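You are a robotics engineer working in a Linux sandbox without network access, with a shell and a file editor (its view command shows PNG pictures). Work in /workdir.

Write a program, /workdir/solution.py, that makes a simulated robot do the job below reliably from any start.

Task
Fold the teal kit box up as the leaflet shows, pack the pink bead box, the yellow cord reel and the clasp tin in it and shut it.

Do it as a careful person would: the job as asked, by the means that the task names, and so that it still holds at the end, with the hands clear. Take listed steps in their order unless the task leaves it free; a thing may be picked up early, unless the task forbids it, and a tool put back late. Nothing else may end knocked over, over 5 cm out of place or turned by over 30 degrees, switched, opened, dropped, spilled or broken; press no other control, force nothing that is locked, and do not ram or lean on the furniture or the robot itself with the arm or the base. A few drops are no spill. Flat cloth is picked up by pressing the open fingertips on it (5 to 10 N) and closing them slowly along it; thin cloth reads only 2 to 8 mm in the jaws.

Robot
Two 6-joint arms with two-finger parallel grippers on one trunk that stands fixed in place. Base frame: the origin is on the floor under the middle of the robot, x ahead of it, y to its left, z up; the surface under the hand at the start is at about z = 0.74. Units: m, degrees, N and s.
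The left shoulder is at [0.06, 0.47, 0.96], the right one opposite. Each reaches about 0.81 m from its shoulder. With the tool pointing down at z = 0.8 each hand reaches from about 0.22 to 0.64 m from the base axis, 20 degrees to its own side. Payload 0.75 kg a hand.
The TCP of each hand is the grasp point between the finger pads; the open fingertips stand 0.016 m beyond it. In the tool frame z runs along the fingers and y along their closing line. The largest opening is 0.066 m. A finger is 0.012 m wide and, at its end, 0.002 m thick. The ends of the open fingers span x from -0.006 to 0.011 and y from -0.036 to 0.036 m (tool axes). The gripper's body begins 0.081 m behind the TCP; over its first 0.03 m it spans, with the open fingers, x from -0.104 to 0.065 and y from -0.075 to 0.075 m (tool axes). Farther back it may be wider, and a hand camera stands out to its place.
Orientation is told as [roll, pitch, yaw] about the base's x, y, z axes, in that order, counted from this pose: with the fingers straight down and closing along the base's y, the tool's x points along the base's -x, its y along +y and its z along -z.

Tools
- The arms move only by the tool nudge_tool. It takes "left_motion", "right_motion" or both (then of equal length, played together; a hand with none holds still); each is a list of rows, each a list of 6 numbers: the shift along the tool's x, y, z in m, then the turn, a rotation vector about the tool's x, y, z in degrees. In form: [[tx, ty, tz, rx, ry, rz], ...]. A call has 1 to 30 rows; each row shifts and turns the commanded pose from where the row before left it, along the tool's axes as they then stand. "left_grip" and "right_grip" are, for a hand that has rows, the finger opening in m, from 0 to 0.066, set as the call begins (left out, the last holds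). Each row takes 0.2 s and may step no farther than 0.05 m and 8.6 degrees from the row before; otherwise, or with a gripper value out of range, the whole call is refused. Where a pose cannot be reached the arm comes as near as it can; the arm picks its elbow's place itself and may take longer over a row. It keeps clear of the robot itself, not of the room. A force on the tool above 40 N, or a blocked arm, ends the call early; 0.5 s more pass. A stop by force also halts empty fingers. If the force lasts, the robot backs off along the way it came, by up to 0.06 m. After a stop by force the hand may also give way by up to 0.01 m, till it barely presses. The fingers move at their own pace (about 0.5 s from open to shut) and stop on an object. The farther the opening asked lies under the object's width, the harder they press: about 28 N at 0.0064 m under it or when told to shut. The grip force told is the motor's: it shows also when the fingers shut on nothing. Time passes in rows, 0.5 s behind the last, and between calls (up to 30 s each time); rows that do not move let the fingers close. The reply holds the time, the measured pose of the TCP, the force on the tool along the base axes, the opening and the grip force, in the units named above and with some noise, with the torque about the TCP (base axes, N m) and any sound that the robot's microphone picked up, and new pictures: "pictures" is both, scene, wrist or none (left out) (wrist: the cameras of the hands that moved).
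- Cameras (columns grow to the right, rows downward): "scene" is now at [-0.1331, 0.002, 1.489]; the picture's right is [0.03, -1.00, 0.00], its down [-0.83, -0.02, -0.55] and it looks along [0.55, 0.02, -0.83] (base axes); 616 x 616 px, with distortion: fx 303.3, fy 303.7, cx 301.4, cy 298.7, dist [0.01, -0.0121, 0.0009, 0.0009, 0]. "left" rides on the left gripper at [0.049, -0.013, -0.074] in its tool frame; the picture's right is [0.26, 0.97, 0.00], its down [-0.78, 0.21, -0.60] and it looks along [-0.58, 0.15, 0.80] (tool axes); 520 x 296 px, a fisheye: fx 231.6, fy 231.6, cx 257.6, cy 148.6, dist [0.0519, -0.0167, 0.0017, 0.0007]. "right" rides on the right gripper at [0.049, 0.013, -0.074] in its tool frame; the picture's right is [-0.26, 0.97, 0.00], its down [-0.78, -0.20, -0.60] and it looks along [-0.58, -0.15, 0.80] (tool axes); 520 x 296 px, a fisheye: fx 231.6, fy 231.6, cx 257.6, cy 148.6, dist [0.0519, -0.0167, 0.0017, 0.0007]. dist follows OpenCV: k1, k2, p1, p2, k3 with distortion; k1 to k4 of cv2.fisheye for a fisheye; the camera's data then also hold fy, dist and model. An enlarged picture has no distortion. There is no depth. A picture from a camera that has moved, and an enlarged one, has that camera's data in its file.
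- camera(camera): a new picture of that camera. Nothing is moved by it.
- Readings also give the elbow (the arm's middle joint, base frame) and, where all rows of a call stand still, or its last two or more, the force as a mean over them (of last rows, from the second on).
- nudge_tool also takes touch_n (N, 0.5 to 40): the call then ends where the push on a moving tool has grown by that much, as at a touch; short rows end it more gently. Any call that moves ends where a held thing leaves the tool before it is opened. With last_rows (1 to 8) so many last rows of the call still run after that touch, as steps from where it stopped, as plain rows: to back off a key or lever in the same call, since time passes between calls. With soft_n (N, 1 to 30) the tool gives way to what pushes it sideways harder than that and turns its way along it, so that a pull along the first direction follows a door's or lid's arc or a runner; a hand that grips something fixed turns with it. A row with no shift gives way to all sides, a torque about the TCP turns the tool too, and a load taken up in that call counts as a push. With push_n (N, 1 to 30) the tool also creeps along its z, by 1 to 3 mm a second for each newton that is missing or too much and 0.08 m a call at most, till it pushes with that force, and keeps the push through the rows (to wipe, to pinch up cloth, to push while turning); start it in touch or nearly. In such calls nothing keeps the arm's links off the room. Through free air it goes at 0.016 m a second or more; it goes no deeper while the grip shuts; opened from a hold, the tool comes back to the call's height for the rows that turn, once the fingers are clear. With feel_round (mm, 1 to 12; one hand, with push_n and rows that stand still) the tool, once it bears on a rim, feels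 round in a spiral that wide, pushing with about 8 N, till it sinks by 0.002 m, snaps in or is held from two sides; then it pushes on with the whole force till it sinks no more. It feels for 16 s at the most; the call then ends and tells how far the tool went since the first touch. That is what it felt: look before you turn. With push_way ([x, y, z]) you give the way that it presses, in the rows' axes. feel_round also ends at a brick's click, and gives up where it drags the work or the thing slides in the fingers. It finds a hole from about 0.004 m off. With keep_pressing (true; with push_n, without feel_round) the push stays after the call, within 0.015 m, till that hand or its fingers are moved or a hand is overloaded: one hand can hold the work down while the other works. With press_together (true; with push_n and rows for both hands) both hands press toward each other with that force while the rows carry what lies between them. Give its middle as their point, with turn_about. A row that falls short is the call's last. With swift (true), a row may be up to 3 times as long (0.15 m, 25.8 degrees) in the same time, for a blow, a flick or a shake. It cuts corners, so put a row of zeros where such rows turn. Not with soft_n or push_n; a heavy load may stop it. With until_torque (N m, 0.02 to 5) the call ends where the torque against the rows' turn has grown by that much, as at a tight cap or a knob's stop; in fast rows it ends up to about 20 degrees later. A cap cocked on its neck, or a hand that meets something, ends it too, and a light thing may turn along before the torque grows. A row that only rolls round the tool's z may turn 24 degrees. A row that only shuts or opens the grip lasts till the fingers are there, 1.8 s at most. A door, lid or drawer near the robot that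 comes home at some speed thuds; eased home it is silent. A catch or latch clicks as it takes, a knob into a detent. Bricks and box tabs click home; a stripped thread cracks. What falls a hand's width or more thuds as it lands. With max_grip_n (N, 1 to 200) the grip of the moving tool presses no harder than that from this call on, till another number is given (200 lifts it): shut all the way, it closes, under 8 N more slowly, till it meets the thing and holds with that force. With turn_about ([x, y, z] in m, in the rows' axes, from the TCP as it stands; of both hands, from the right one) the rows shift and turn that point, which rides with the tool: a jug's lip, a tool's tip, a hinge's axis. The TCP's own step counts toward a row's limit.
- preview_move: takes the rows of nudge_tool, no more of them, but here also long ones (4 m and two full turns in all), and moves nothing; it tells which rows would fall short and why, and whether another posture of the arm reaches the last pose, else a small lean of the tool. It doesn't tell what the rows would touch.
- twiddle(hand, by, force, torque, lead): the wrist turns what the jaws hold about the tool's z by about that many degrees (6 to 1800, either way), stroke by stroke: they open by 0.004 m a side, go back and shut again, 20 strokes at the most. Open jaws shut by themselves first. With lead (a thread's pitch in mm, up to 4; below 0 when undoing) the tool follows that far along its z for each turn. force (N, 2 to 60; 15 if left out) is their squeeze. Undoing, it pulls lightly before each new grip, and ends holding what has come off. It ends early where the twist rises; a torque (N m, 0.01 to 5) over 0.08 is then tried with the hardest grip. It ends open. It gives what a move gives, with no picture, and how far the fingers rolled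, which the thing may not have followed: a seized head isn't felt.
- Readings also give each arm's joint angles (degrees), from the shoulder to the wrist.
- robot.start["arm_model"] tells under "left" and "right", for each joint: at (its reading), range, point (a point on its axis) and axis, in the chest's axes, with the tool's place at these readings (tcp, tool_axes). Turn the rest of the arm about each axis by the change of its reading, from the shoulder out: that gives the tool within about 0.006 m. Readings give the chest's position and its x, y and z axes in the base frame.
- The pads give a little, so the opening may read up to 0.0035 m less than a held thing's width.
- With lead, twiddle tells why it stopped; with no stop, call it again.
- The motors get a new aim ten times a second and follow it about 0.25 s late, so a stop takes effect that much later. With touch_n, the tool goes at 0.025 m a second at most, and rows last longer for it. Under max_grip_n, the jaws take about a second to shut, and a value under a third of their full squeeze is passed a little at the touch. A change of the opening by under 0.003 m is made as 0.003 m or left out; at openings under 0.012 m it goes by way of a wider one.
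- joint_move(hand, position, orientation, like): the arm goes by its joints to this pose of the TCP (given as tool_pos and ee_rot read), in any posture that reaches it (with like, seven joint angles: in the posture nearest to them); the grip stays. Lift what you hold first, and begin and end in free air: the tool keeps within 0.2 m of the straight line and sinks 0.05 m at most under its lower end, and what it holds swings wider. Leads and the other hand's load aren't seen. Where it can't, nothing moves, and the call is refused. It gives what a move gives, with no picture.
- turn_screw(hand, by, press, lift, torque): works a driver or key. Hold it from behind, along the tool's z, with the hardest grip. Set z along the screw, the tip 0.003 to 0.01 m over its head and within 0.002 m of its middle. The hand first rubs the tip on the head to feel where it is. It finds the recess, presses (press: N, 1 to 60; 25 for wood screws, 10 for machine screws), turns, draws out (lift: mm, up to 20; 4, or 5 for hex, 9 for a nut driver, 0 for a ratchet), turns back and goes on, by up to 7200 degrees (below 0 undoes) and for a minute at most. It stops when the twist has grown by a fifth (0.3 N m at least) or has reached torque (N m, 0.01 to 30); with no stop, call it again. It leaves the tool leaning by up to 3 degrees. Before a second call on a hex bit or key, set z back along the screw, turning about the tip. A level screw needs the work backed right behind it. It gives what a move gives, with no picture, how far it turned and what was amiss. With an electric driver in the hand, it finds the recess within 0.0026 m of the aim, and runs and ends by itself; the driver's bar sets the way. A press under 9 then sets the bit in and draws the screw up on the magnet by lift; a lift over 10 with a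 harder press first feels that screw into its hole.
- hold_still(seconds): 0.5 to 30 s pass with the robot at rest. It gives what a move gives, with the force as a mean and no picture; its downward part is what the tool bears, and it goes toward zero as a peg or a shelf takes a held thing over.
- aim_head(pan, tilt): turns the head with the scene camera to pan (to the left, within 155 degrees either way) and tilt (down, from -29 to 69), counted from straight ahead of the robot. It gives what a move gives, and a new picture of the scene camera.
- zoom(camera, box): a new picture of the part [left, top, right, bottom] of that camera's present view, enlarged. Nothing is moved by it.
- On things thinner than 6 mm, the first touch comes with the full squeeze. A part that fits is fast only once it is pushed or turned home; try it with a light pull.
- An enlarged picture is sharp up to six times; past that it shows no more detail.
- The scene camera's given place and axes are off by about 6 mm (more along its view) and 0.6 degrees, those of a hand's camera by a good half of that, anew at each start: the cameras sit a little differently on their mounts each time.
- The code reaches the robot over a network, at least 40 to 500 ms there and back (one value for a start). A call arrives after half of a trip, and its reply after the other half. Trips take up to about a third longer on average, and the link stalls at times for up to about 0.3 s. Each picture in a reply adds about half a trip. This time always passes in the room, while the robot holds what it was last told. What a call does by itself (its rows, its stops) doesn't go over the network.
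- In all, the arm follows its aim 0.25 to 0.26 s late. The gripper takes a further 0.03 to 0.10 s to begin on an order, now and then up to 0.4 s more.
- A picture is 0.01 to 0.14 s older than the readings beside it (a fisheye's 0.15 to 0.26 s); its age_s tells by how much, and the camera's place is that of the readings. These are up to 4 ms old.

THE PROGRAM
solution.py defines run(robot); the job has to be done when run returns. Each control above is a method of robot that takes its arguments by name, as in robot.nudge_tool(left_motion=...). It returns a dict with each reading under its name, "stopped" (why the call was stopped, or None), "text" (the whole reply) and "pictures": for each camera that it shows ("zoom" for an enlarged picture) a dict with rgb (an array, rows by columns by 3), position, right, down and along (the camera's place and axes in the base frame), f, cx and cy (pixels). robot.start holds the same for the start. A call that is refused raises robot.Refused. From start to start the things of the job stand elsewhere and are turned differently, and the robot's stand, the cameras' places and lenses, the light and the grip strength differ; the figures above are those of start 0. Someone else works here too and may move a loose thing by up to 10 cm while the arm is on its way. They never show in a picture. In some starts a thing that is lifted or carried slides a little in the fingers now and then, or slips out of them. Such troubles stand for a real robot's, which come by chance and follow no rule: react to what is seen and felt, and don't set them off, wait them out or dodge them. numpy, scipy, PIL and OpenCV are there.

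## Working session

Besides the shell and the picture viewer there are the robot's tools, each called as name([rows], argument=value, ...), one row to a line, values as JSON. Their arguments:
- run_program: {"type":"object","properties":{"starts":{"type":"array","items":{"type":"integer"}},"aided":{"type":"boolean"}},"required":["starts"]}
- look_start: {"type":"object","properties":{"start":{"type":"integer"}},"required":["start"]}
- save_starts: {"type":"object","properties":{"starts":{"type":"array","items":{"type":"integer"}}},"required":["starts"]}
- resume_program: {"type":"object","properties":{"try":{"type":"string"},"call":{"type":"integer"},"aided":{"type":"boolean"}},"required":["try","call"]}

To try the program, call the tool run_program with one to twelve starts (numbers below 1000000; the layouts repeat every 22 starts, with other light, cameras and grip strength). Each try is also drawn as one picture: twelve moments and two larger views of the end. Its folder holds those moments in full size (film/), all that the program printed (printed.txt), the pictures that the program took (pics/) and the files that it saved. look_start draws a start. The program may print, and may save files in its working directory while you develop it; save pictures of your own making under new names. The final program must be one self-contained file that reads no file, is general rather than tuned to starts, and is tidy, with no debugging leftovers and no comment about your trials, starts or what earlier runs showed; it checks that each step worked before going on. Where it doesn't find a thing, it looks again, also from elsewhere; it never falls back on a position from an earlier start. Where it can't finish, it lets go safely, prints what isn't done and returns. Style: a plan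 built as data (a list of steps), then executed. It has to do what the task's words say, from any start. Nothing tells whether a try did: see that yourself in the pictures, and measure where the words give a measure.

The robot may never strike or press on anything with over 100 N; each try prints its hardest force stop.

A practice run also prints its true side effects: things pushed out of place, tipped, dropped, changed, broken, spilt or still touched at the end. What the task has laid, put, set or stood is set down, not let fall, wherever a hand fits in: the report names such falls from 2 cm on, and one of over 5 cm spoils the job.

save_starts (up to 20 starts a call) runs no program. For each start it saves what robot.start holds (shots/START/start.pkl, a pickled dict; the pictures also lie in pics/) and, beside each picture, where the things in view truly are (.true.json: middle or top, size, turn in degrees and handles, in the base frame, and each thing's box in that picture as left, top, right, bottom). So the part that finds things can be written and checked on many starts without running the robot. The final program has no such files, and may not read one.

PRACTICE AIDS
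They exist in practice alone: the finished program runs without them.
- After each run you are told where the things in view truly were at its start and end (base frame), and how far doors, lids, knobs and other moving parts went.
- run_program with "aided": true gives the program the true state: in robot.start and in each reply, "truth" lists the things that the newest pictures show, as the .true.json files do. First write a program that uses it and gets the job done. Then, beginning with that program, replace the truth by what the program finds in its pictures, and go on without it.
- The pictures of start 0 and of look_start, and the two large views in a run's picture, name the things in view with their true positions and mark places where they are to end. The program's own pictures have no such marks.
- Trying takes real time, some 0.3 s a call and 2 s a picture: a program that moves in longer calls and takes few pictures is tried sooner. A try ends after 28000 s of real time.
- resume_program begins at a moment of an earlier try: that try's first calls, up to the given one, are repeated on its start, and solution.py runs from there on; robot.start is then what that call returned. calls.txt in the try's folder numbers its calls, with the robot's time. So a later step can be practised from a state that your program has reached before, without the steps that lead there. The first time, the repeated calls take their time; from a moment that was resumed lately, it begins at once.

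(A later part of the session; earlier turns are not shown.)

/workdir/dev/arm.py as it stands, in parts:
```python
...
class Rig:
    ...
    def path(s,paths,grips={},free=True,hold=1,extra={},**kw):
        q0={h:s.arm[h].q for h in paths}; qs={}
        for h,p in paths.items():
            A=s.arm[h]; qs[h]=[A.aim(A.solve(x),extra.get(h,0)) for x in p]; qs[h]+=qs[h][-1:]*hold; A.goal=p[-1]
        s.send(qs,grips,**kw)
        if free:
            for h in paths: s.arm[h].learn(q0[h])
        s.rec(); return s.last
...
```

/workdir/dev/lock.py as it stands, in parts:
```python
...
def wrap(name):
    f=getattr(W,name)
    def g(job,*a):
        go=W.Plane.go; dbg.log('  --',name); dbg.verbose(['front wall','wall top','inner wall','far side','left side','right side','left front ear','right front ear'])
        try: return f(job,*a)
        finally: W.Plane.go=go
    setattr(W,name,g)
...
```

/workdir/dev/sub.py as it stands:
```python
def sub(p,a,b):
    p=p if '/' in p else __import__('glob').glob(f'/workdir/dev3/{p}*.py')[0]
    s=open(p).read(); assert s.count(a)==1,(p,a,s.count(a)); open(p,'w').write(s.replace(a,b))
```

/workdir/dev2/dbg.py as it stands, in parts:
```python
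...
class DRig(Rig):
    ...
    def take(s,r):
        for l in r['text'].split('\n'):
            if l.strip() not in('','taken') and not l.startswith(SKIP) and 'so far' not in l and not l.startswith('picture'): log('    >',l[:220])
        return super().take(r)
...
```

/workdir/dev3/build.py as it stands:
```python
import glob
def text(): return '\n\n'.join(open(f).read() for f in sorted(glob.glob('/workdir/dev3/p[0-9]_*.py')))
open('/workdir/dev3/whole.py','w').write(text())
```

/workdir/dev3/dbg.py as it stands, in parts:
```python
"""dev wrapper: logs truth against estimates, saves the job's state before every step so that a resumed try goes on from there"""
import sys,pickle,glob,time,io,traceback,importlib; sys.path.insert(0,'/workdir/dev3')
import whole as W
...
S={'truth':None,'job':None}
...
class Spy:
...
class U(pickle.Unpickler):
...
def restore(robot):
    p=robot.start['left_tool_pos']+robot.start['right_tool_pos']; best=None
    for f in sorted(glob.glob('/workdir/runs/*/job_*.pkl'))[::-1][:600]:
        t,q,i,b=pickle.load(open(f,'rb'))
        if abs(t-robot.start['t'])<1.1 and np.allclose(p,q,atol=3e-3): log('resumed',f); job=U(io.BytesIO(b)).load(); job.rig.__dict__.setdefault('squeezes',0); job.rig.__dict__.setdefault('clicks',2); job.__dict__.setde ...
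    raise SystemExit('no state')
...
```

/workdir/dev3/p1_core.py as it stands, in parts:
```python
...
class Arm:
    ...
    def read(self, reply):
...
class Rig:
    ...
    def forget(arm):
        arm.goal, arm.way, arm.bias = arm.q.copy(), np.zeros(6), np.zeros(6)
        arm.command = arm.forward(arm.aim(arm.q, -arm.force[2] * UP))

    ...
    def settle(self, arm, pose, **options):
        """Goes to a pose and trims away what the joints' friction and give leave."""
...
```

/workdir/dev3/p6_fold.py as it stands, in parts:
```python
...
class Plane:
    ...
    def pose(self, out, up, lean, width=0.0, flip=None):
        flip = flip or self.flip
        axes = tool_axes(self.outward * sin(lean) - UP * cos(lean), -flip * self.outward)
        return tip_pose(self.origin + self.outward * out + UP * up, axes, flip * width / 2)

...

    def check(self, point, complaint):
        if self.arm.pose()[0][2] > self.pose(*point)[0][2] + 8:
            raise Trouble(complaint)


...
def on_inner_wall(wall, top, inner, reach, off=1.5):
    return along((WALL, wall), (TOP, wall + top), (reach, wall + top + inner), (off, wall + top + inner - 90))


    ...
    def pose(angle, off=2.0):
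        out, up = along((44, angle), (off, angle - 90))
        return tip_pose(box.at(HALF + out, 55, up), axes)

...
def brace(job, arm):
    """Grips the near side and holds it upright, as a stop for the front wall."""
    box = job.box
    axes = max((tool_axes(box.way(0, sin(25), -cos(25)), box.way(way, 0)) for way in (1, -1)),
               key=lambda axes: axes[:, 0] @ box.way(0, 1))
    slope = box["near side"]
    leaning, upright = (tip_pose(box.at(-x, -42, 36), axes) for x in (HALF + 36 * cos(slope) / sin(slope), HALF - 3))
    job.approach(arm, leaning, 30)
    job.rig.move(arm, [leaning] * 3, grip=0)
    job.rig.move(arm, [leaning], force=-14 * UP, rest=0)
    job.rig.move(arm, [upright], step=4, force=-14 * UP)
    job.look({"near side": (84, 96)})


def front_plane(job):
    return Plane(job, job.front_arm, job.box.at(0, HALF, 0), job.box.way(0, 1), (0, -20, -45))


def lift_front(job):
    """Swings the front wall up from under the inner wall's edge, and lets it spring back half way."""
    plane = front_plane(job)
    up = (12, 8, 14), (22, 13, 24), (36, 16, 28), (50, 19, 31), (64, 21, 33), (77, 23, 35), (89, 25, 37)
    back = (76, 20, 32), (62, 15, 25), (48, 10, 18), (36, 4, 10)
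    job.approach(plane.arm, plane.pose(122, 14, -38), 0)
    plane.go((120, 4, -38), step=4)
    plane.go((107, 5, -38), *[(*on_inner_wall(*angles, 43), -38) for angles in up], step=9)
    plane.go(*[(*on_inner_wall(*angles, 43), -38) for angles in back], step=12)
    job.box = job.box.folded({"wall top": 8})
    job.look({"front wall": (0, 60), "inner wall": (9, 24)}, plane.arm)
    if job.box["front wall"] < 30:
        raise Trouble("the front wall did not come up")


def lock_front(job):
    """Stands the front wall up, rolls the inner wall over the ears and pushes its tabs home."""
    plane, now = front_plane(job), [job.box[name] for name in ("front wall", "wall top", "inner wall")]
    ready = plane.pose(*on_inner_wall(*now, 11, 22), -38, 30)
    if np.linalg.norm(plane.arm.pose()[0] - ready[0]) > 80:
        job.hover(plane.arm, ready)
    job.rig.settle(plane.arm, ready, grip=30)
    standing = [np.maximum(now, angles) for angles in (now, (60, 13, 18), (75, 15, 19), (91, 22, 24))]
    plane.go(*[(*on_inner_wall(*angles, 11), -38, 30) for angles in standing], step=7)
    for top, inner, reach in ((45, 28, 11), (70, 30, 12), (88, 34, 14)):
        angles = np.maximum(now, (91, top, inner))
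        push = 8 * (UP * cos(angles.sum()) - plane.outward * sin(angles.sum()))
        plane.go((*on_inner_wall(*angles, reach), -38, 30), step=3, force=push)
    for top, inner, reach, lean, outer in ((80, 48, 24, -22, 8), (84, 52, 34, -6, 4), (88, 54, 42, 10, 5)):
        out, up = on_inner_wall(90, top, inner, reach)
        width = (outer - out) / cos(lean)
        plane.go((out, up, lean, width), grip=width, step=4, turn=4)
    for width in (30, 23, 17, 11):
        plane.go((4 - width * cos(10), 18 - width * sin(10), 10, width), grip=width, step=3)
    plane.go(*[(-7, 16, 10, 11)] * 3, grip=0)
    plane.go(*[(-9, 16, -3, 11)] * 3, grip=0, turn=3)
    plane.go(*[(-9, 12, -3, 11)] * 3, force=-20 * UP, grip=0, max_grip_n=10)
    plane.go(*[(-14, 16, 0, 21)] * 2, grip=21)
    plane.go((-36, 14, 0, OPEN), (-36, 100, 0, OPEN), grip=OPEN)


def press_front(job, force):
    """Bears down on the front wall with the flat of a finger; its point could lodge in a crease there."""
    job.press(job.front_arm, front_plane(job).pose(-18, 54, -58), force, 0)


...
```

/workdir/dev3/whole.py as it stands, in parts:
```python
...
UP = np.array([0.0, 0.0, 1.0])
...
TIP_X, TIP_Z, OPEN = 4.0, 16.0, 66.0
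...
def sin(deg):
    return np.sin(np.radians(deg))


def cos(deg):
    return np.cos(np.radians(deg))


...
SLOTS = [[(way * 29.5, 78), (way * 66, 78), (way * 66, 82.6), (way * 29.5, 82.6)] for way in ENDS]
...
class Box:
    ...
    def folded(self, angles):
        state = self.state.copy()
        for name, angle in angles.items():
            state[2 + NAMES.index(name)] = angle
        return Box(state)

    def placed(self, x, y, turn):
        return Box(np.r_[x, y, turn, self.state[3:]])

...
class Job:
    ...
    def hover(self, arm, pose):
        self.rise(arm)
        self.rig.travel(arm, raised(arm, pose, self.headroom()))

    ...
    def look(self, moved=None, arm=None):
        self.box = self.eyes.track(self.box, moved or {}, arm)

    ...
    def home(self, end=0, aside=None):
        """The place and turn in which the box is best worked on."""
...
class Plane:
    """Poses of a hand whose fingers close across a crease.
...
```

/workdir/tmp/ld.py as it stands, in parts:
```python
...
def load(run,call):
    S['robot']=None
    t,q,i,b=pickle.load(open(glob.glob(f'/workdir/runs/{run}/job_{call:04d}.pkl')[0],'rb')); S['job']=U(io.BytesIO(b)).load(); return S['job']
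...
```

View /workdir/tmp/a.png

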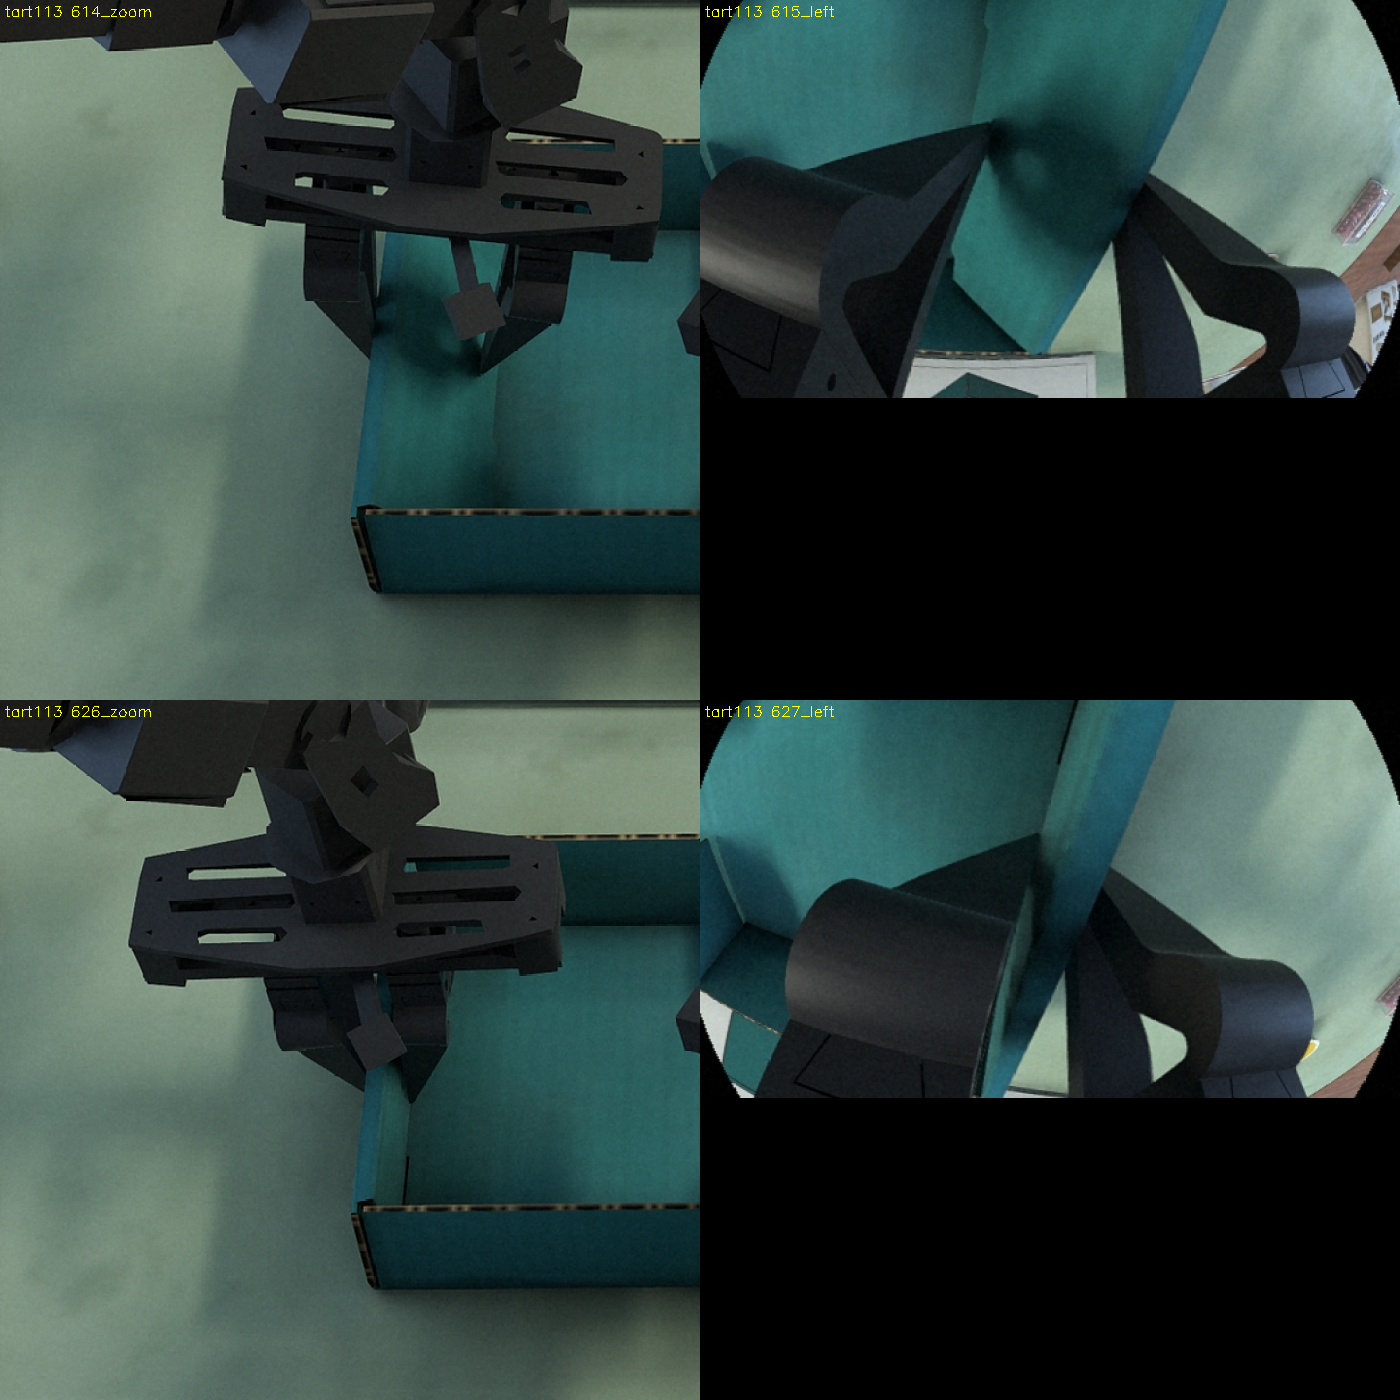

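```bash
cd /workdir; python3 - <<'E'
import sys; sys.path.insert(0,'dev')
from sub import sub
s=open('dev3/p6_fold.py').read()
a=s.index('def lock_front(job):'); b=s.index('def press_front(job, force):')
new='''def bend_wall_top(plane, now):
    """Presses on the inner wall close to its crease, so that it is the wall's top that bends."""
    for top, inner, reach in ((45, 28, 11), (70, 30, 12), (88, 34, 14)):
        angles = np.maximum(now, (91, top, inner))
        out, up = on_inner_wall(*angles, reach)
        push = 8 * (UP * cos(angles.sum()) - plane.outward * sin(angles.sum()))
        plane.go((out, up, -38, 30), step=3, force=push)
    for slack in (4, 7):  # a wall that is driven in too hard jams the ears under its top
        if plane.above((out, up, -38, 30)) < 6:
            break
        plane.go((out + 4 + slack, up + 9, -38, 30), step=3)
        plane.go((out + slack, up, -38, 30), step=3, force=push)


def seat_tabs(job, plane):
    """Pinches the doubled wall and wipes down along it, harder each time, till both tabs have clicked."""
    plane.go(*[(-7, 16, 10, 11)] * 3, grip=0)
    for squeeze, push in ((10, 20), (18, 30), (24, 36)):
        plane.go(*[(-9, 16, -3, 11)] * 3, grip=0, turn=3)
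        plane.go(*[(-9, 12, -3, 11)] * 3, force=-push * UP, grip=0, max_grip_n=squeeze)
        if job.rig.clicks >= len(SLOTS):
            break
        plane.go(*[(-11, 20, -3, 15)] * 2, grip=15)
    plane.go(*[(-14, 16, 0, 21)] * 2, grip=21)
    plane.go((-36, 14, 0, OPEN), (-36, 100, 0, OPEN), grip=OPEN)


def lock_front(job):
    """Stands the front wall up, rolls the inner wall over the ears and pushes its tabs home."""
    plane, now = front_plane(job), [job.box[name] for name in ("front wall", "wall top", "inner wall")]
    ready = plane.pose(*on_inner_wall(*now, 11, 22), -38, 30)
    if np.linalg.norm(plane.arm.pose()[0] - ready[0]) > 80:
        job.hover(plane.arm, ready)
    job.rig.settle(plane.arm, ready, grip=30)
    standing = [np.maximum(now, angles) for angles in (now, (60, 13, 18), (75, 15, 19), (91, 22, 24))]
    plane.go(*[(*on_inner_wall(*angles, 11), -38, 30) for angles in standing], step=7)
    bend_wall_top(plane, now)
    for top, inner, reach, lean, outer in ((80, 48, 24, -22, 8), (84, 52, 34, -6, 4), (88, 54, 42, 10, 5)):
        out, up = on_inner_wall(90, top, inner, reach)
        width = (outer - out) / cos(lean)
        plane.go((out, up, lean, width), grip=width, step=4, turn=4)
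    for width in (30, 23, 17, 11):
        plane.go((4 - width * cos(10), 18 - width * sin(10), 10, width), grip=width, step=3)
    seat_tabs(job, plane)


'''
open('dev3/p6_fold.py','w').write(s[:a]+new+s[b:])
sub('p6','''    def check(self, point, complaint):
        if self.arm.pose()[0][2] > self.pose(*point)[0][2] + 8:
''','''    def above(self, point):
        return self.arm.pose()[0][2] - self.pose(*point)[0][2]

    def check(self, point, complaint):
        if self.above(point) > 8:
''')
E
python3 dev3/build.py
cat > dev/res.py <<'E'
import sys,pickle,io; sys.path.insert(0,'/workdir/dev3'); sys.path.insert(0,'/workdir/dev')
import dbg, lock
from dbg import *
def go(robot,pk,place,dout,dz,patch=None):
    rb=S['robot']=Spy(robot); S['keep']=False
    t,q,i,b=pickle.load(open('/workdir/runs/'+pk,'rb'))
    job=S['job']=U(io.BytesIO(b)).load(); job.rig.take(robot.start)
    for a in job.arms: job.rig.forget(a)
    job.box=job.box.placed(*place,job.box.turn).folded({'wall top':8,'front wall':45,'near side':90})
    job.look({"front wall": (0, 60), "inner wall": (9, 24)}, job.front_arm)
    fp=W.front_plane
    def shifted(job):
        p=fp(job); p.origin=p.origin+dz*UP+dout*p.outward; return p
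    W.front_plane=shifted
    if patch: patch(W)
    W.lock_front(job)
E
cat > solution.py <<'E'
import sys; sys.path.insert(0,'/workdir/dev')
import res
def run(robot): res.go(robot,'100_start113/job_0527.pkl',(386,51),1,-3)
E
```

```text
(no output)
```

resume_program(try="099_start113", call=548, aided=true)

```text
start 113: the program ran to its end; ended at 802 s after 26 calls; force stops 0; side effects: kb box right side is still touched; picture: runs/108_start113/film.png
truly, at the start (base frame, m): teal kit box middle [0.427, 0.072, 0.741], turned 160.0 degrees; pink bead box middle [0.34, 0.351, 0.75], turned -2.0 degrees; teal kit box inside top [0.426, 0.07, 0.743], turned 160.0 degrees; yellow cord reel middle [0.49, 0.353, 0.75], turned -31.0 degrees; clasp tin middle [0.387, -0.326, 0.749], turned -109.0 degrees; teal kit box right front ear middle [0.36, 0.216, 0.741], turned to -0.0 degrees (shut 90.0, open 0.0); teal kit box inner wall middle [0.487, 0.233, 0.741], turned to -0.0 degrees (shut 90.0, open 0.0); teal kit box wall top middle [0.477, 0.206, 0.741], turned to -0.0 degrees (shut 90.0, open 0.0); teal kit box front wall middle [0.466, 0.178, 0.741], turned to -0.0 degrees (shut 90.0, open 0.0); teal kit box right lid wing middle [0.252, -0.103, 0.741], turned to 0.0 degrees (shut 90.0, open 0.0); teal kit box right back ear middle [0.282, 0.006, 0.741], turned to 0.0 degrees (shut 90.0, open 0.0); teal kit box lid middle [0.349, -0.136, 0.741], turned to 0.0 degrees (shut 90.0, open 0.0); teal kit box back wall middle [0.387, -0.035, 0.741], turned to -0.0 degrees (shut 90.0, open 0.0); teal kit box right side middle [0.321, 0.111, 0.741], turned to 0.0 degrees (shut 90.0, open 0.0); teal kit box lid flap middle [0.313, -0.233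, 0.741], turned to 0.0 degrees (shut 90.0, open 0.0); teal kit box left lid wing middle [0.444, -0.175, 0.741], turned to 0.0 degrees (shut 90.0, open 0.0)
truly, at the end (base frame, m): teal kit box middle [0.392, 0.054, 0.742], turned -179.0 degrees; pink bead box middle [0.401, 0.465, 0.75], turned 2.0 degrees; teal kit box inside top [0.392, 0.052, 0.743], turned -179.0 degrees; yellow cord reel middle [0.49, 0.353, 0.75], turned -31.0 degrees; clasp tin middle [0.499, -0.364, 0.749], turned -108.0 degrees; teal kit box right back ear middle [0.336, -0.03, 0.768], turned to 88.6 degrees (shut 90.0, open 0.0); teal kit box wall top middle [0.391, 0.138, 0.795], turned to 82.9 degrees (shut 90.0, open 0.0); teal kit box right side middle [0.306, 0.053, 0.768], turned to 90.8 degrees (shut 90.0, open 0.0); teal kit box inner wall middle [0.391, 0.134, 0.769], turned to 96.2 degrees (shut 90.0, open 0.0); teal kit box front wall middle [0.391, 0.141, 0.768], turned to 89.5 degrees (shut 90.0, open 0.0); teal kit box left front ear middle [0.448, 0.138, 0.768], turned to 89.6 degrees (shut 90.0, open 0.0); teal kit box right front ear middle [0.334, 0.137, 0.768], turned to 89.6 degrees (shut 90.0, open 0.0); teal kit box back wall middle [0.393, -0.059, 0.742], turned to -0.2 degrees (shut 90.0, open 0.0); teal kit box left side middle [0.479, 0.055, 0.768], turned to 89.8 degrees (shut 90.0, open 0.0); teal kit box left back ear middle [0.45, -0.03, 0.768], turned to 86.1 degrees (shut 90.0, open 0.0); teal kit box right lid wing middle [0.292, -0.172, 0.742], turned to 0.4 degrees (shut 90.0, open 0.0)
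truly, parts that move: teal kit box right front ear turns from 90 (shut) to 0 (open) degrees: -0 at the start, -0 to 110.8 on the way, 89.6 at the end; teal kit box inner wall turns from 90 (shut) to 0 (open) degrees: -0 at the start, -0 to 109.2 on the way, 96.2 at the end; teal kit box wall top turns from 90 (shut) to 0 (open) degrees: -0 at the start, -0 to 98.4 on the way, 82.9 at the end; teal kit box front wall turns from 90 (shut) to 0 (open) degrees: -0 at the start, -0 to 91.2 on the way, 89.5 at the end; teal kit box right lid wing turns from 90 (shut) to 0 (open) degrees: 0 at the start, 0 to 0.4 on the way, 0.4 at the end; teal kit box right back ear turns from 90 (shut) to 0 (open) degrees: 0 at the start, 0 to 88.7 on the way, 88.6 at the end; teal kit box lid turns from 90 (shut) to 0 (open) degrees: 0 at the start, -0.2 to 0.1 on the way, 0.1 at the end; teal kit box back wall turns from 90 (shut) to 0 (open) degrees: -0 at the start, -0.3 to 0.2 on the way, -0.2 at the end
```

```bash
cd /workdir; cat > dev/l <<'E'
#!/bin/bash
d=$(ls -d /workdir/runs/* | sort | tail -1); echo $d; sed -e 's/ f2=\[[^]]*\]//; s/  */ /g; s/the commanded pose.*//' $d/log.txt | cut -c1-${1:-150}
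E
chmod +x dev/l; dev/l
```

```text
/workdir/runs/108_start113
 look 68/58 #3 [385.8 51.2 -0.1] err [-3.4 -2.4 -0.6] fw=44(45) iw=15(14)
 -- lock_front
 #7 aim [-10.6 69.3] f1=[-7.1 66.4] a=-38 w=29 F=[9. 3.] fw=91 wt=16 iw=19 ls=85 rs=91 lfe=93 rfe=95 [0.2 2. ]
 #8 aim [-16. 63.6] f1=[-13.1 62.7] a=-38 w=30 F=[10. 10.] fw=91 wt=38 iw=26 ls=85 rs=91 lfe=102 rfe=109 [-0.8 2. ]
 #9 aim [-19.4 55.8] f1=[-16.2 57.3] a=-38 w=30 F=[ 9. 15.] fw=91 wt=64 iw=26 ls=85 rs=91 lfe=101 rfe=109 [-0.8 1. ]
 #10 aim [-20.3 48.1] f1=[-18.7 57. ] a=-39 w=31 F=[11. 20.] fw=91 wt=65 iw=26 ls=85 rs=91 lfe=102 rfe=111 [-0.8 1. ]
 #11 aim [-12.3 57.1] f1=[-15.9 61.2] a=-39 w=30 F=[-2. 3.] fw=89 wt=56 iw=22 ls=85 rs=92 lfe=91 rfe=90 [-0.8 2. ]
 #12 aim [-16.3 48.1] f1=[-14.7 52. ] a=-38 w=31 F=[-0. 12.] fw=86 wt=88 iw=26 ls=89 rs=91 lfe=89 rfe=90 [-0.8 1. ]
 #13 aim [-9.3 57.1] f1=[-11.4 58.3] a=-38 w=30 F=[-1. 1.] fw=82 wt=73 iw=21 ls=89 rs=92 lfe=89 rfe=89 [0.2 2. ]
 #14 aim [-13.3 48.1] f1=[-13.1 52.6] a=-38 w=31 F=[ 3. 16.] fw=83 wt=87 iw=26 ls=91 rs=91 lfe=92 rfe=89 [0.2 1. ]
 #15 aim [-26.5 42. ] f1=[-32.2 44.5] a=-23 w=38 F=[1. 4.] fw=90 wt=90 iw=25 ls=89 rs=91 lfe=90 rfe=90 [0.2 2. ]
 #16 aim [-31.5 31.7] f1=[-35.5 33.8] a=-7 w=35 F=[4. 6.] fw=90 wt=98 iw=30 ls=90 rs=91 lfe=91 rfe=90 [0.2 2. ]
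 #17 aim [-33.8 22.5] f1=[-38.2 24.2] a=9 w=39 F=[4. 3.] fw=90 wt=98 iw=38 ls=90 rs=91 lfe=90 rfe=90 [0.2 2. ]
 #18 aim [-25.5 12.8] f1=[-29.7 16. ] a=9 w=30 F=[-0. 6.] fw=90 wt=98 iw=55 ls=90 rs=91 lfe=90 rfe=90 [-0.8 2. ]
 #19 aim [-18.7 14. ] f1=[-25.6 16.3] a=8 w=25 F=[-4. -0.] fw=90 wt=96 iw=62 ls=90 rs=91 lfe=90 rfe=90 [-0.8 2. ]
 #20 aim [-12.7 15. ] f1=[-22.2 17.4] a=8 w=22 F=[-3. 0.] fw=90 wt=83 iw=80 ls=90 rs=91 lfe=92 rfe=93 [-0.8 2. ]
 > #21 stopped in row 3 (left hand): the held thing left the tool; 
 > #22 heard: click, click
 #22 aim [-6.8 16.1] f1=[-10.1 17.5] a=10 w=12 F=[-0. 6.] fw=90 wt=80 iw=100 ls=90 rs=91 lfe=90 rfe=90 [-0.8 1. ]
 #23 aim [-7 16] f1=[-9.7 17.3] a=10 w=11 F=[ 0. 10.] fw=90 wt=80 iw=100 ls=90 rs=91 lfe=90 rfe=90 [-0.8 2. ]
 #24 aim [-9 16] f1=[-10. 17.6] a=-3 w=9 F=[-3. 3.] fw=90 wt=80 iw=100 ls=90 rs=91 lfe=90 rfe=90 [-0.8 1. ]
 #25 aim [-9 12] f1=[-7.4 2.1] a=-3 w=9 F=[-7. 13.] fw=90 wt=83 iw=97 ls=90 rs=91 lfe=90 rfe=90 [2.2 1. ]
 #26 aim [-14 16] f1=[-13.2 9.8] a=0 w=21 F=[3. 1.] fw=90 wt=83 iw=96 ls=90 rs=91 lfe=90 rfe=90 [2.2 1. ]
 #27 aim [-36 100] f1=[-36.3 94.5] a=0 w=66 F=[ 0. -2.] fw=90 wt=83 iw=96 ls=90 rs=91 lfe=90 rfe=90 [2.2 1. ]
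```

```bash
cd /workdir; cat > solution.py <<'E'
import sys; sys.path.insert(0,'/workdir/dev')
import res
def patch(W): W.Plane.above=lambda s,p:0
def run(robot): res.go(robot,'100_start113/job_0527.pkl',(386,51),1,-3,patch)
E
```

```text
(no output)
```

resume_program(try="099_start113", call=548, aided=true)

```text
start 113: the program ran to its end; ended at 795 s after 22 calls; force stops 0; side effects: kb box right side is still touched; picture: runs/109_start113/film.png
truly, at the start (base frame, m): teal kit box middle [0.427, 0.072, 0.741], turned 160.0 degrees; pink bead box middle [0.34, 0.351, 0.75], turned -2.0 degrees; teal kit box inside top [0.426, 0.07, 0.743], turned 160.0 degrees; yellow cord reel middle [0.49, 0.353, 0.75], turned -31.0 degrees; clasp tin middle [0.387, -0.326, 0.749], turned -109.0 degrees; teal kit box right front ear middle [0.36, 0.216, 0.741], turned to -0.0 degrees (shut 90.0, open 0.0); teal kit box inner wall middle [0.487, 0.233, 0.741], turned to -0.0 degrees (shut 90.0, open 0.0); teal kit box wall top middle [0.477, 0.206, 0.741], turned to -0.0 degrees (shut 90.0, open 0.0); teal kit box front wall middle [0.466, 0.178, 0.741], turned to -0.0 degrees (shut 90.0, open 0.0); teal kit box right lid wing middle [0.252, -0.103, 0.741], turned to 0.0 degrees (shut 90.0, open 0.0); teal kit box right back ear middle [0.282, 0.006, 0.741], turned to 0.0 degrees (shut 90.0, open 0.0); teal kit box lid middle [0.349, -0.136, 0.741], turned to 0.0 degrees (shut 90.0, open 0.0); teal kit box back wall middle [0.387, -0.035, 0.741], turned to -0.0 degrees (shut 90.0, open 0.0); teal kit box right side middle [0.321, 0.111, 0.741], turned to 0.0 degrees (shut 90.0, open 0.0); teal kit box lid flap middle [0.313, -0.233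, 0.741], turned to 0.0 degrees (shut 90.0, open 0.0); teal kit box left lid wing middle [0.444, -0.175, 0.741], turned to 0.0 degrees (shut 90.0, open 0.0)
truly, at the end (base frame, m): teal kit box middle [0.392, 0.054, 0.741], turned -179.0 degrees; pink bead box middle [0.401, 0.465, 0.75], turned 2.0 degrees; teal kit box inside top [0.392, 0.052, 0.743], turned -179.0 degrees; yellow cord reel middle [0.49, 0.353, 0.75], turned -31.0 degrees; clasp tin middle [0.499, -0.364, 0.749], turned -108.0 degrees; teal kit box right back ear middle [0.336, -0.031, 0.767], turned to 88.5 degrees (shut 90.0, open 0.0); teal kit box wall top middle [0.391, 0.137, 0.795], turned to 82.3 degrees (shut 90.0, open 0.0); teal kit box right side middle [0.306, 0.053, 0.768], turned to 91.0 degrees (shut 90.0, open 0.0); teal kit box inner wall middle [0.391, 0.134, 0.769], turned to 96.9 degrees (shut 90.0, open 0.0); teal kit box front wall middle [0.391, 0.141, 0.768], turned to 89.5 degrees (shut 90.0, open 0.0); teal kit box left front ear middle [0.448, 0.138, 0.768], turned to 89.6 degrees (shut 90.0, open 0.0); teal kit box right front ear middle [0.334, 0.137, 0.767], turned to 89.6 degrees (shut 90.0, open 0.0); teal kit box back wall middle [0.393, -0.059, 0.741], turned to 0.0 degrees (shut 90.0, open 0.0); teal kit box left side middle [0.478, 0.055, 0.768], turned to 90.1 degrees (shut 90.0, open 0.0); teal kit box left back ear middle [0.45, -0.031, 0.768], turned to 86.0 degrees (shut 90.0, open 0.0); teal kit box right lid wing middle [0.292, -0.172, 0.742], turned to 0.4 degrees (shut 90.0, open 0.0)
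truly, parts that move: teal kit box right front ear turns from 90 (shut) to 0 (open) degrees: -0 at the start, -0 to 109.9 on the way, 89.6 at the end; teal kit box inner wall turns from 90 (shut) to 0 (open) degrees: -0 at the start, -0 to 110.8 on the way, 96.9 at the end; teal kit box wall top turns from 90 (shut) to 0 (open) degrees: -0 at the start, -0 to 96.7 on the way, 82.3 at the end; teal kit box front wall turns from 90 (shut) to 0 (open) degrees: -0 at the start, -0 to 91.2 on the way, 89.5 at the end; teal kit box right lid wing turns from 90 (shut) to 0 (open) degrees: 0 at the start, 0 to 0.4 on the way, 0.4 at the end; teal kit box right back ear turns from 90 (shut) to 0 (open) degrees: 0 at the start, 0 to 88.7 on the way, 88.5 at the end; teal kit box lid turns from 90 (shut) to 0 (open) degrees: 0 at the start, -0.1 to 0.1 on the way, 0 at the end; teal kit box back wall turns from 90 (shut) to 0 (open) degrees: -0 at the start, -0.4 to 0.2 on the way, 0 at the end
```

```bash
cd /workdir; dev/l | tail -n +6; cat > solution.py <<'E'
import sys; sys.path.insert(0,'/workdir/dev')
import res
def run(robot): res.go(robot,'100_start113/job_0527.pkl',(386,51),-4,0)
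E
```

```text
 #9 aim [-19.4 55.8] f1=[-17.6 57.5] a=-38 w=31 F=[ 6. 12.] fw=91 wt=63 iw=27 ls=85 rs=91 lfe=101 rfe=108 [-0.8 1. ]
 #10 aim [-20.3 48.1] f1=[-18. 57.1] a=-38 w=31 F=[12. 22.] fw=91 wt=65 iw=27 ls=85 rs=91 lfe=101 rfe=110 [-0.8 1. ]
 #11 aim [-26.5 42. ] f1=[-31.3 53.9] a=-24 w=38 F=[ 7. 13.] fw=91 wt=63 iw=36 ls=86 rs=91 lfe=101 rfe=106 [-0.8 1. ]
 #12 aim [-31.5 31.7] f1=[-36.2 37.5] a=-7 w=35 F=[2. 5.] fw=91 wt=74 iw=52 ls=88 rs=91 lfe=94 rfe=93 [-0.8 2. ]
 #13 aim [-33.8 22.5] f1=[-38.7 25.6] a=9 w=40 F=[4. 5.] fw=90 wt=87 iw=49 ls=89 rs=91 lfe=93 rfe=90 [-0.8 2. ]
 #14 aim [-25.5 12.8] f1=[-30.8 17.3] a=9 w=30 F=[1. 6.] fw=90 wt=97 iw=55 ls=90 rs=91 lfe=92 rfe=92 [-1.8 2. ]
 #15 aim [-18.7 14. ] f1=[-26.2 17.6] a=8 w=25 F=[-3. 0.] fw=90 wt=96 iw=63 ls=90 rs=91 lfe=92 rfe=92 [-1.8 2. ]
 #16 aim [-12.7 15. ] f1=[-22.3 18.8] a=8 w=21 F=[-1. -1.] fw=90 wt=83 iw=80 ls=90 rs=91 lfe=92 rfe=93 [-1.8 2. ]
 > #17 stopped in row 3 (left hand): the held thing left the tool; 
 #18 aim [-6.8 16.1] f1=[-11.3 20. ] a=9 w=10 F=[-2. 8.] fw=90 wt=70 iw=110 ls=90 rs=91 lfe=90 rfe=90 [-2.8 2. ]
 #19 aim [-7 16] f1=[-11.2 20. ] a=9 w=10 F=[-2. 10.] fw=90 wt=70 iw=110 ls=90 rs=91 lfe=90 rfe=90 [-1.8 1. ]
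 #20 aim [-9 16] f1=[-11.3 20. ] a=-4 w=9 F=[-4. 5.] fw=90 wt=70 iw=110 ls=90 rs=91 lfe=90 rfe=90 [-1.8 1. ]
 > #21 heard: click, click
 #21 aim [-9 12] f1=[-7.5 2.2] a=-3 w=9 F=[-6. 15.] fw=90 wt=83 iw=98 ls=90 rs=91 lfe=90 rfe=90 [2.2 1. ]
 #22 aim [-14 16] f1=[-13.9 9.8] a=0 w=21 F=[3. 1.] fw=90 wt=82 iw=97 ls=90 rs=91 lfe=90 rfe=90 [2.2 1. ]
 #23 aim [-36 100] f1=[-35.7 92.2] a=0 w=66 F=[ 0. -2.] fw=90 wt=82 iw=97 ls=90 rs=91 lfe=90 rfe=90 [2.2 1. ]
```

resume_program(try="099_start113", call=548, aided=true)

```text
start 113: the program ran to its end; ended at 799 s after 24 calls; force stops 0; side effects: kb box right side is still touched; picture: runs/110_start113/film.png
truly, at the start (base frame, m): teal kit box middle [0.427, 0.072, 0.741], turned 160.0 degrees; pink bead box middle [0.34, 0.351, 0.75], turned -2.0 degrees; teal kit box inside top [0.426, 0.07, 0.743], turned 160.0 degrees; yellow cord reel middle [0.49, 0.353, 0.75], turned -31.0 degrees; clasp tin middle [0.387, -0.326, 0.749], turned -109.0 degrees; teal kit box right front ear middle [0.36, 0.216, 0.741], turned to -0.0 degrees (shut 90.0, open 0.0); teal kit box inner wall middle [0.487, 0.233, 0.741], turned to -0.0 degrees (shut 90.0, open 0.0); teal kit box wall top middle [0.477, 0.206, 0.741], turned to -0.0 degrees (shut 90.0, open 0.0); teal kit box front wall middle [0.466, 0.178, 0.741], turned to -0.0 degrees (shut 90.0, open 0.0); teal kit box right lid wing middle [0.252, -0.103, 0.741], turned to 0.0 degrees (shut 90.0, open 0.0); teal kit box right back ear middle [0.282, 0.006, 0.741], turned to 0.0 degrees (shut 90.0, open 0.0); teal kit box lid middle [0.349, -0.136, 0.741], turned to 0.0 degrees (shut 90.0, open 0.0); teal kit box back wall middle [0.387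, -0.035, 0.741], turned to -0.0 degrees (shut 90.0, open 0.0); teal kit box right side middle [0.321, 0.111, 0.741], turned to 0.0 degrees (shut 90.0, open 0.0); teal kit box lid flap middle [0.313, -0.233, 0.741], turned to 0.0 degrees (shut 90.0, open 0.0); teal kit box left lid wing middle [0.444, -0.175, 0.741], turned to 0.0 degrees (shut 90.0, open 0.0)
truly, at the end (base frame, m): teal kit box middle [0.392, 0.053, 0.742], turned -180.0 degrees; pink bead box middle [0.401, 0.465, 0.75], turned 2.0 degrees; teal kit box inside top [0.392, 0.051, 0.743], turned -180.0 degrees; yellow cord reel middle [0.49, 0.353, 0.75], turned -31.0 degrees; clasp tin middle [0.499, -0.364, 0.749], turned -108.0 degrees; teal kit box right back ear middle [0.336, -0.032, 0.768], turned to 88.5 degrees (shut 90.0, open 0.0); teal kit box right side middle [0.306, 0.052, 0.768], turned to 90.9 degrees (shut 90.0, open 0.0); teal kit box wall top middle [0.391, 0.136, 0.795], turned to 83.6 degrees (shut 90.0, open 0.0); teal kit box inner wall middle [0.391, 0.133, 0.769], turned to 95.6 degrees (shut 90.0, open 0.0); teal kit box front wall middle [0.391, 0.14, 0.768], turned to 89.5 degrees (shut 90.0, open 0.0); teal kit box left front ear middle [0.449, 0.137, 0.768], turned to 89.6 degrees (shut 90.0, open 0.0); teal kit box right front ear middle [0.335, 0.136, 0.768], turned to 89.6 degrees (shut 90.0, open 0.0); teal kit box back wall middle [0.393, -0.06, 0.742], turned to -0.2 degrees (shut 90.0, open 0.0); teal kit box left side middle [0.479, 0.053, 0.768], turned to 89.8 degrees (shut 90.0, open 0.0); teal kit box left back ear middle [0.45, -0.032, 0.768], turned to 85.9 degrees (shut 90.0, open 0.0); teal kit box right lid wing middle [0.291, -0.173, 0.742], turned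 to 0.4 degrees (shut 90.0, open 0.0)
truly, parts that move: teal kit box right front ear turns from 90 (shut) to 0 (open) degrees: -0 at the start, -0 to 104.2 on the way, 89.6 at the end; teal kit box inner wall turns from 90 (shut) to 0 (open) degrees: -0 at the start, -0 to 111.3 on the way, 95.6 at the end; teal kit box wall top turns from 90 (shut) to 0 (open) degrees: -0 at the start, -0 to 98.3 on the way, 83.6 at the end; teal kit box front wall turns from 90 (shut) to 0 (open) degrees: -0 at the start, -0 to 91 on the way, 89.5 at the end; teal kit box right lid wing turns from 90 (shut) to 0 (open) degrees: 0 at the start, 0 to 0.4 on the way, 0.4 at the end; teal kit box right back ear turns from 90 (shut) to 0 (open) degrees: 0 at the start, 0 to 88.7 on the way, 88.5 at the end; teal kit box lid turns from 90 (shut) to 0 (open) degrees: 0 at the start, -0.1 to 0.2 on the way, 0.2 at the end; teal kit box back wall turns from 90 (shut) to 0 (open) degrees: -0 at the start, -0.4 to 0.1 on the way, -0.2 at the end
```

```bash
cd /workdir; dev/l | tail -n +4
```

```text
 #7 aim [-10.6 69.3] f1=[-6. 69.3] a=-38 w=29 F=[8. 2.] fw=91 wt=18 iw=22 ls=85 rs=91 lfe=93 rfe=95 [4.2 2. ]
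 #8 aim [-16. 63.6] f1=[-11.8 64.8] a=-38 w=30 F=[8. 6.] fw=91 wt=35 iw=29 ls=85 rs=91 lfe=98 rfe=103 [4.2 2. ]
 #9 aim [-19.4 55.8] f1=[-16. 57.8] a=-38 w=30 F=[6. 8.] fw=91 wt=62 iw=29 ls=85 rs=91 lfe=98 rfe=104 [4.2 2. ]
 #10 aim [-20.3 48.1] f1=[-17.2 56.3] a=-38 w=31 F=[ 8. 17.] fw=91 wt=64 iw=32 ls=85 rs=91 lfe=98 rfe=104 [4.2 1. ]
 #11 aim [-12.3 57.1] f1=[-15. 62.5] a=-39 w=30 F=[-2. 1.] fw=90 wt=53 iw=22 ls=86 rs=92 lfe=92 rfe=90 [4.2 2. ]
 #12 aim [-16.3 48.1] f1=[-13.3 52.6] a=-38 w=31 F=[ 1. 11.] fw=86 wt=82 iw=29 ls=88 rs=91 lfe=89 rfe=90 [4.2 1. ]
 #13 aim [-26.5 42. ] f1=[-30. 47.8] a=-23 w=37 F=[4. 4.] fw=90 wt=82 iw=26 ls=89 rs=91 lfe=93 rfe=90 [4.2 2. ]
 > #14 stopped in row 6 (left hand): the held thing left the tool; 
 #15 aim [-31.5 31.7] f1=[-32.9 34.9] a=-6 w=36 F=[2. 4.] fw=90 wt=96 iw=29 ls=90 rs=91 lfe=90 rfe=90 [3.2 1. ]
 #16 aim [-33.8 22.5] f1=[-34.5 26. ] a=10 w=40 F=[6. 4.] fw=90 wt=98 iw=36 ls=90 rs=91 lfe=90 rfe=90 [3.2 1. ]
 #17 aim [-25.5 12.8] f1=[-26.6 20. ] a=10 w=30 F=[1. 8.] fw=90 wt=98 iw=52 ls=90 rs=91 lfe=90 rfe=90 [2.2 1. ]
 #18 aim [-18.7 14. ] f1=[-21.2 20.7] a=9 w=24 F=[-3. 2.] fw=90 wt=97 iw=60 ls=90 rs=91 lfe=90 rfe=90 [2.2 1. ]
 #19 aim [-12.7 15. ] f1=[-18.4 21.4] a=9 w=22 F=[-4. 2.] fw=90 wt=87 iw=74 ls=90 rs=91 lfe=92 rfe=92 [2.2 2. ]
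 #20 aim [-6.8 16.1] f1=[-12.2 22.7] a=9 w=16 F=[1. 4.] fw=90 wt=72 iw=99 ls=90 rs=91 lfe=92 rfe=92 [2.2 2. ]
 #21 aim [-7 16] f1=[-7.1 23.3] a=9 w=10 F=[3. 2.] fw=90 wt=69 iw=111 ls=90 rs=91 lfe=90 rfe=90 [2.2 2. ]
 #22 aim [-9 16] f1=[-7.7 23.3] a=-3 w=9 F=[-1. 4.] fw=90 wt=69 iw=111 ls=90 rs=91 lfe=90 rfe=90 [2.2 1. ]
 > #23 heard: click, click
 #23 aim [-9 12] f1=[-4. 2.4] a=-2 w=9 F=[-4. 13.] fw=90 wt=84 iw=97 ls=90 rs=91 lfe=90 rfe=90 [6.2 1. ]
 #24 aim [-14 16] f1=[-12.9 12. ] a=0 w=21 F=[2. 0.] fw=90 wt=84 iw=96 ls=90 rs=91 lfe=90 rfe=90 [5.2 2. ]
 #25 aim [-36 100] f1=[-37.8 97.7] a=-0 w=66 F=[ 1. -2.] fw=90 wt=84 iw=96 ls=90 rs=91 lfe=90 rfe=90 [5.2 2. ]
```

```bash
cd /workdir; cat > solution.py <<'E'
import sys,pickle,io; sys.path.insert(0,'/workdir/dev3'); sys.path.insert(0,'/workdir/dev')
import dbg, lock
from dbg import *
def run(robot):
    rb=S['robot']=Spy(robot); S['keep']=False
    t,q,i,b=pickle.load(open('/workdir/runs/100_start113/job_0527.pkl','rb'))
    job=S['job']=U(io.BytesIO(b)).load(); job.rig.take(robot.start)
    for a in job.arms: job.rig.forget(a)
    job.box=job.box.placed(388,52,0.3); S['truth']=[]
    lock.wrap('seat_tabs'); p=W.front_plane(job); p.origin=p.origin-2*UP
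    p.go(*[(-11, 20, -3, 15)] * 2, grip=15)
    W.seat_tabs(job,p)
E
```

```text
(no output)
```

resume_program(try="099_start113", call=567, aided=true)

```text
start 113: the program crashed; ended at 801 s after 7 calls; force stops 1, the hardest at 42 N; side effects: kb box is still touched; kb box front is still touched; kb box inner is still touched; kb box right side is still touched; picture: runs/111_start113/film.png
truly, at the start (base frame, m): teal kit box middle [0.427, 0.072, 0.741], turned 160.0 degrees; pink bead box middle [0.34, 0.351, 0.75], turned -2.0 degrees; teal kit box inside top [0.426, 0.07, 0.743], turned 160.0 degrees; yellow cord reel middle [0.49, 0.353, 0.75], turned -31.0 degrees; clasp tin middle [0.387, -0.326, 0.749], turned -109.0 degrees; teal kit box right front ear middle [0.36, 0.216, 0.741], turned to -0.0 degrees (shut 90.0, open 0.0); teal kit box inner wall middle [0.487, 0.233, 0.741], turned to -0.0 degrees (shut 90.0, open 0.0); teal kit box wall top middle [0.477, 0.206, 0.741], turned to -0.0 degrees (shut 90.0, open 0.0); teal kit box front wall middle [0.466, 0.178, 0.741], turned to -0.0 degrees (shut 90.0, open 0.0); teal kit box right lid wing middle [0.252, -0.103, 0.741], turned to 0.0 degrees (shut 90.0, open 0.0); teal kit box right back ear middle [0.282, 0.006, 0.741], turned to 0.0 degrees (shut 90.0, open 0.0); teal kit box lid middle [0.349, -0.136, 0.741], turned to 0.0 degrees (shut 90.0, open 0.0); teal kit box back wall middle [0.387, -0.035, 0.741], turned to -0.0 degrees (shut 90.0, open 0.0); teal kit box right side middle [0.321, 0.111, 0.741], turned to 0.0 degrees (shut 90.0, open 0.0); teal kit box lid flap middle [0.313, -0.233, 0.741], turned to 0.0 degrees (shut 90.0, open 0.0); teal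 kit box left lid wing middle [0.444, -0.175, 0.741], turned to 0.0 degrees (shut 90.0, open 0.0)
truly, at the end (base frame, m): teal kit box middle [0.392, 0.059, 0.742], turned -177.0 degrees; pink bead box middle [0.401, 0.465, 0.75], turned 2.0 degrees; teal kit box inside top [0.392, 0.058, 0.743], turned -177.0 degrees; yellow cord reel middle [0.49, 0.353, 0.75], turned -31.0 degrees; clasp tin middle [0.499, -0.364, 0.749], turned -108.0 degrees; teal kit box front wall middle [0.388, 0.146, 0.768], turned to 90.2 degrees (shut 90.0, open 0.0); teal kit box inner wall middle [0.388, 0.139, 0.771], turned to 115.1 degrees (shut 90.0, open 0.0); teal kit box wall top middle [0.388, 0.142, 0.796], turned to 64.8 degrees (shut 90.0, open 0.0); teal kit box right back ear middle [0.339, -0.027, 0.768], turned to 88.6 degrees (shut 90.0, open 0.0); teal kit box right front ear middle [0.331, 0.14, 0.768], turned to 89.8 degrees (shut 90.0, open 0.0); teal kit box right side middle [0.305, 0.055, 0.768], turned to 90.0 degrees (shut 90.0, open 0.0); teal kit box back wall middle [0.397, -0.054, 0.742], turned to 0.0 degrees (shut 90.0, open 0.0); teal kit box left side middle [0.479, 0.063, 0.768], turned to 88.1 degrees (shut 90.0, open 0.0); teal kit box left back ear middle [0.454, -0.023, 0.769], turned to 86.2 degrees (shut 90.0, open 0.0); teal kit box right lid wing middle [0.3, -0.17, 0.742], turned to 0.5 degrees (shut 90.0, open 0.0); teal kit box lid middle [0.402, -0.162, 0.742], turned to -0.1 degrees (shut 90.0, open 0.0)
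truly, parts that move: teal kit box right front ear turns from 90 (shut) to 0 (open) degrees: -0 at the start, -0 to 90 on the way, 89.8 at the end; teal kit box inner wall turns from 90 (shut) to 0 (open) degrees: -0 at the start, -0 to 116.3 on the way, 115.1 at the end; teal kit box wall top turns from 90 (shut) to 0 (open) degrees: -0 at the start, -0 to 64.8 on the way, 64.8 at the end; teal kit box front wall turns from 90 (shut) to 0 (open) degrees: -0 at the start, -0 to 90.5 on the way, 90.2 at the end; teal kit box right lid wing turns from 90 (shut) to 0 (open) degrees: 0 at the start, 0 to 0.5 on the way, 0.5 at the end; teal kit box right back ear turns from 90 (shut) to 0 (open) degrees: 0 at the start, 0 to 88.6 on the way, 88.6 at the end; teal kit box lid turns from 90 (shut) to 0 (open) degrees: 0 at the start, -0.1 to 0 on the way, -0.1 at the end; teal kit box back wall turns from 90 (shut) to 0 (open) degrees: -0 at the start, -0 to 0.1 on the way, 0 at the end
Traceback (most recent call last):
  File "solution.py", line 12, in run
    W.seat_tabs(job,p)
    ~~~~~~~~~~~^^^^^^^
  File "/workdir/dev/lock.py", line 8, in g
    try: return f(job,*a)
                ~^^^^^^^^
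  File "/workdir/dev3/whole.py", line 1303, in seat_tabs
    plane.go(*[(-9, 12, -3, 11)] * 3, force=-push * UP, grip=0, max_grip_n=squeeze)
    ~~~~~~~~^^^^^^^^^^^^^^^^^^^^^^^^^^^^^^^^^^^^^^^^^^^^^^^^^^^^^^^^^^^^^^^^^^^^^^^
  File "/workdir/dev3/dbg.py", line 97, in go
    try: f(s,*p,**{**k,'pictures':'wrist'})
         ~^^^^^^^^^^^^^^^^^^^^^^^^^^^^^^^^^
  File "/workdir/dev3/whole.py", line 1033, in go
    self.job.rig.move(self.arm, [self.pose(*point) for point in points], **options)
    ~~~~~~~~~~~~~~~~~^^^^^^^^^^^^^^^^^^^^^^^^^^^^^^^^^^^^^^^^^^^^^^^^^^^^^^^^^^^^^^
  File "/workdir/dev3/whole.py", line 272, in move
    raise Trouble(stop)
whole.Trouble: stopped in row 4 (left hand): the force on the tool passed its limit at 42 N (the readings are from after the stop); the commanded pose is now the measured one
```

```bash
cd /workdir; dev/l
```

```text
/workdir/runs/111_start113
 -- seat_tabs
 #3 aim [-7 16] f1=[-4.7 7.9] a=11 w=12 F=[2. 5.] fw=90 wt=63 iw=116 ls=88 rs=90 rfe=90 [4.4 2. ]
 #4 aim [-9 16] f1=[-5.4 7.8] a=-2 w=9 F=[-7. -0.] fw=90 wt=64 iw=116 ls=88 rs=90 rfe=90 [4.4 2. ]
 #5 aim [-9 12] f1=[-5. 2.] a=-2 w=9 F=[-7. 22.] fw=90 wt=64 iw=116 ls=88 rs=90 rfe=90 [4.4 1. ]
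 #6 aim [-11 20] f1=[-3.3 3. ] a=-1 w=16 F=[-4. -4.] fw=90 wt=64 iw=116 ls=88 rs=90 rfe=90 [6.4 2. ]
 #7 aim [-9 16] f1=[-2.7 3. ] a=-2 w=9 F=[-1. 2.] fw=90 wt=64 iw=116 ls=88 rs=90 rfe=90 [7.4 2. ]
 > #8 stopped in row 4 (left hand): the force on the tool passed its limit at 42 N (the readings are from after the stop); the commanded
 #8 aim [-9 12] f1=[-2.6 2.1] a=-2 w=9 F=[0. 6.] fw=90 wt=65 iw=115 ls=88 rs=90 rfe=90 [7.4 1. ]
```

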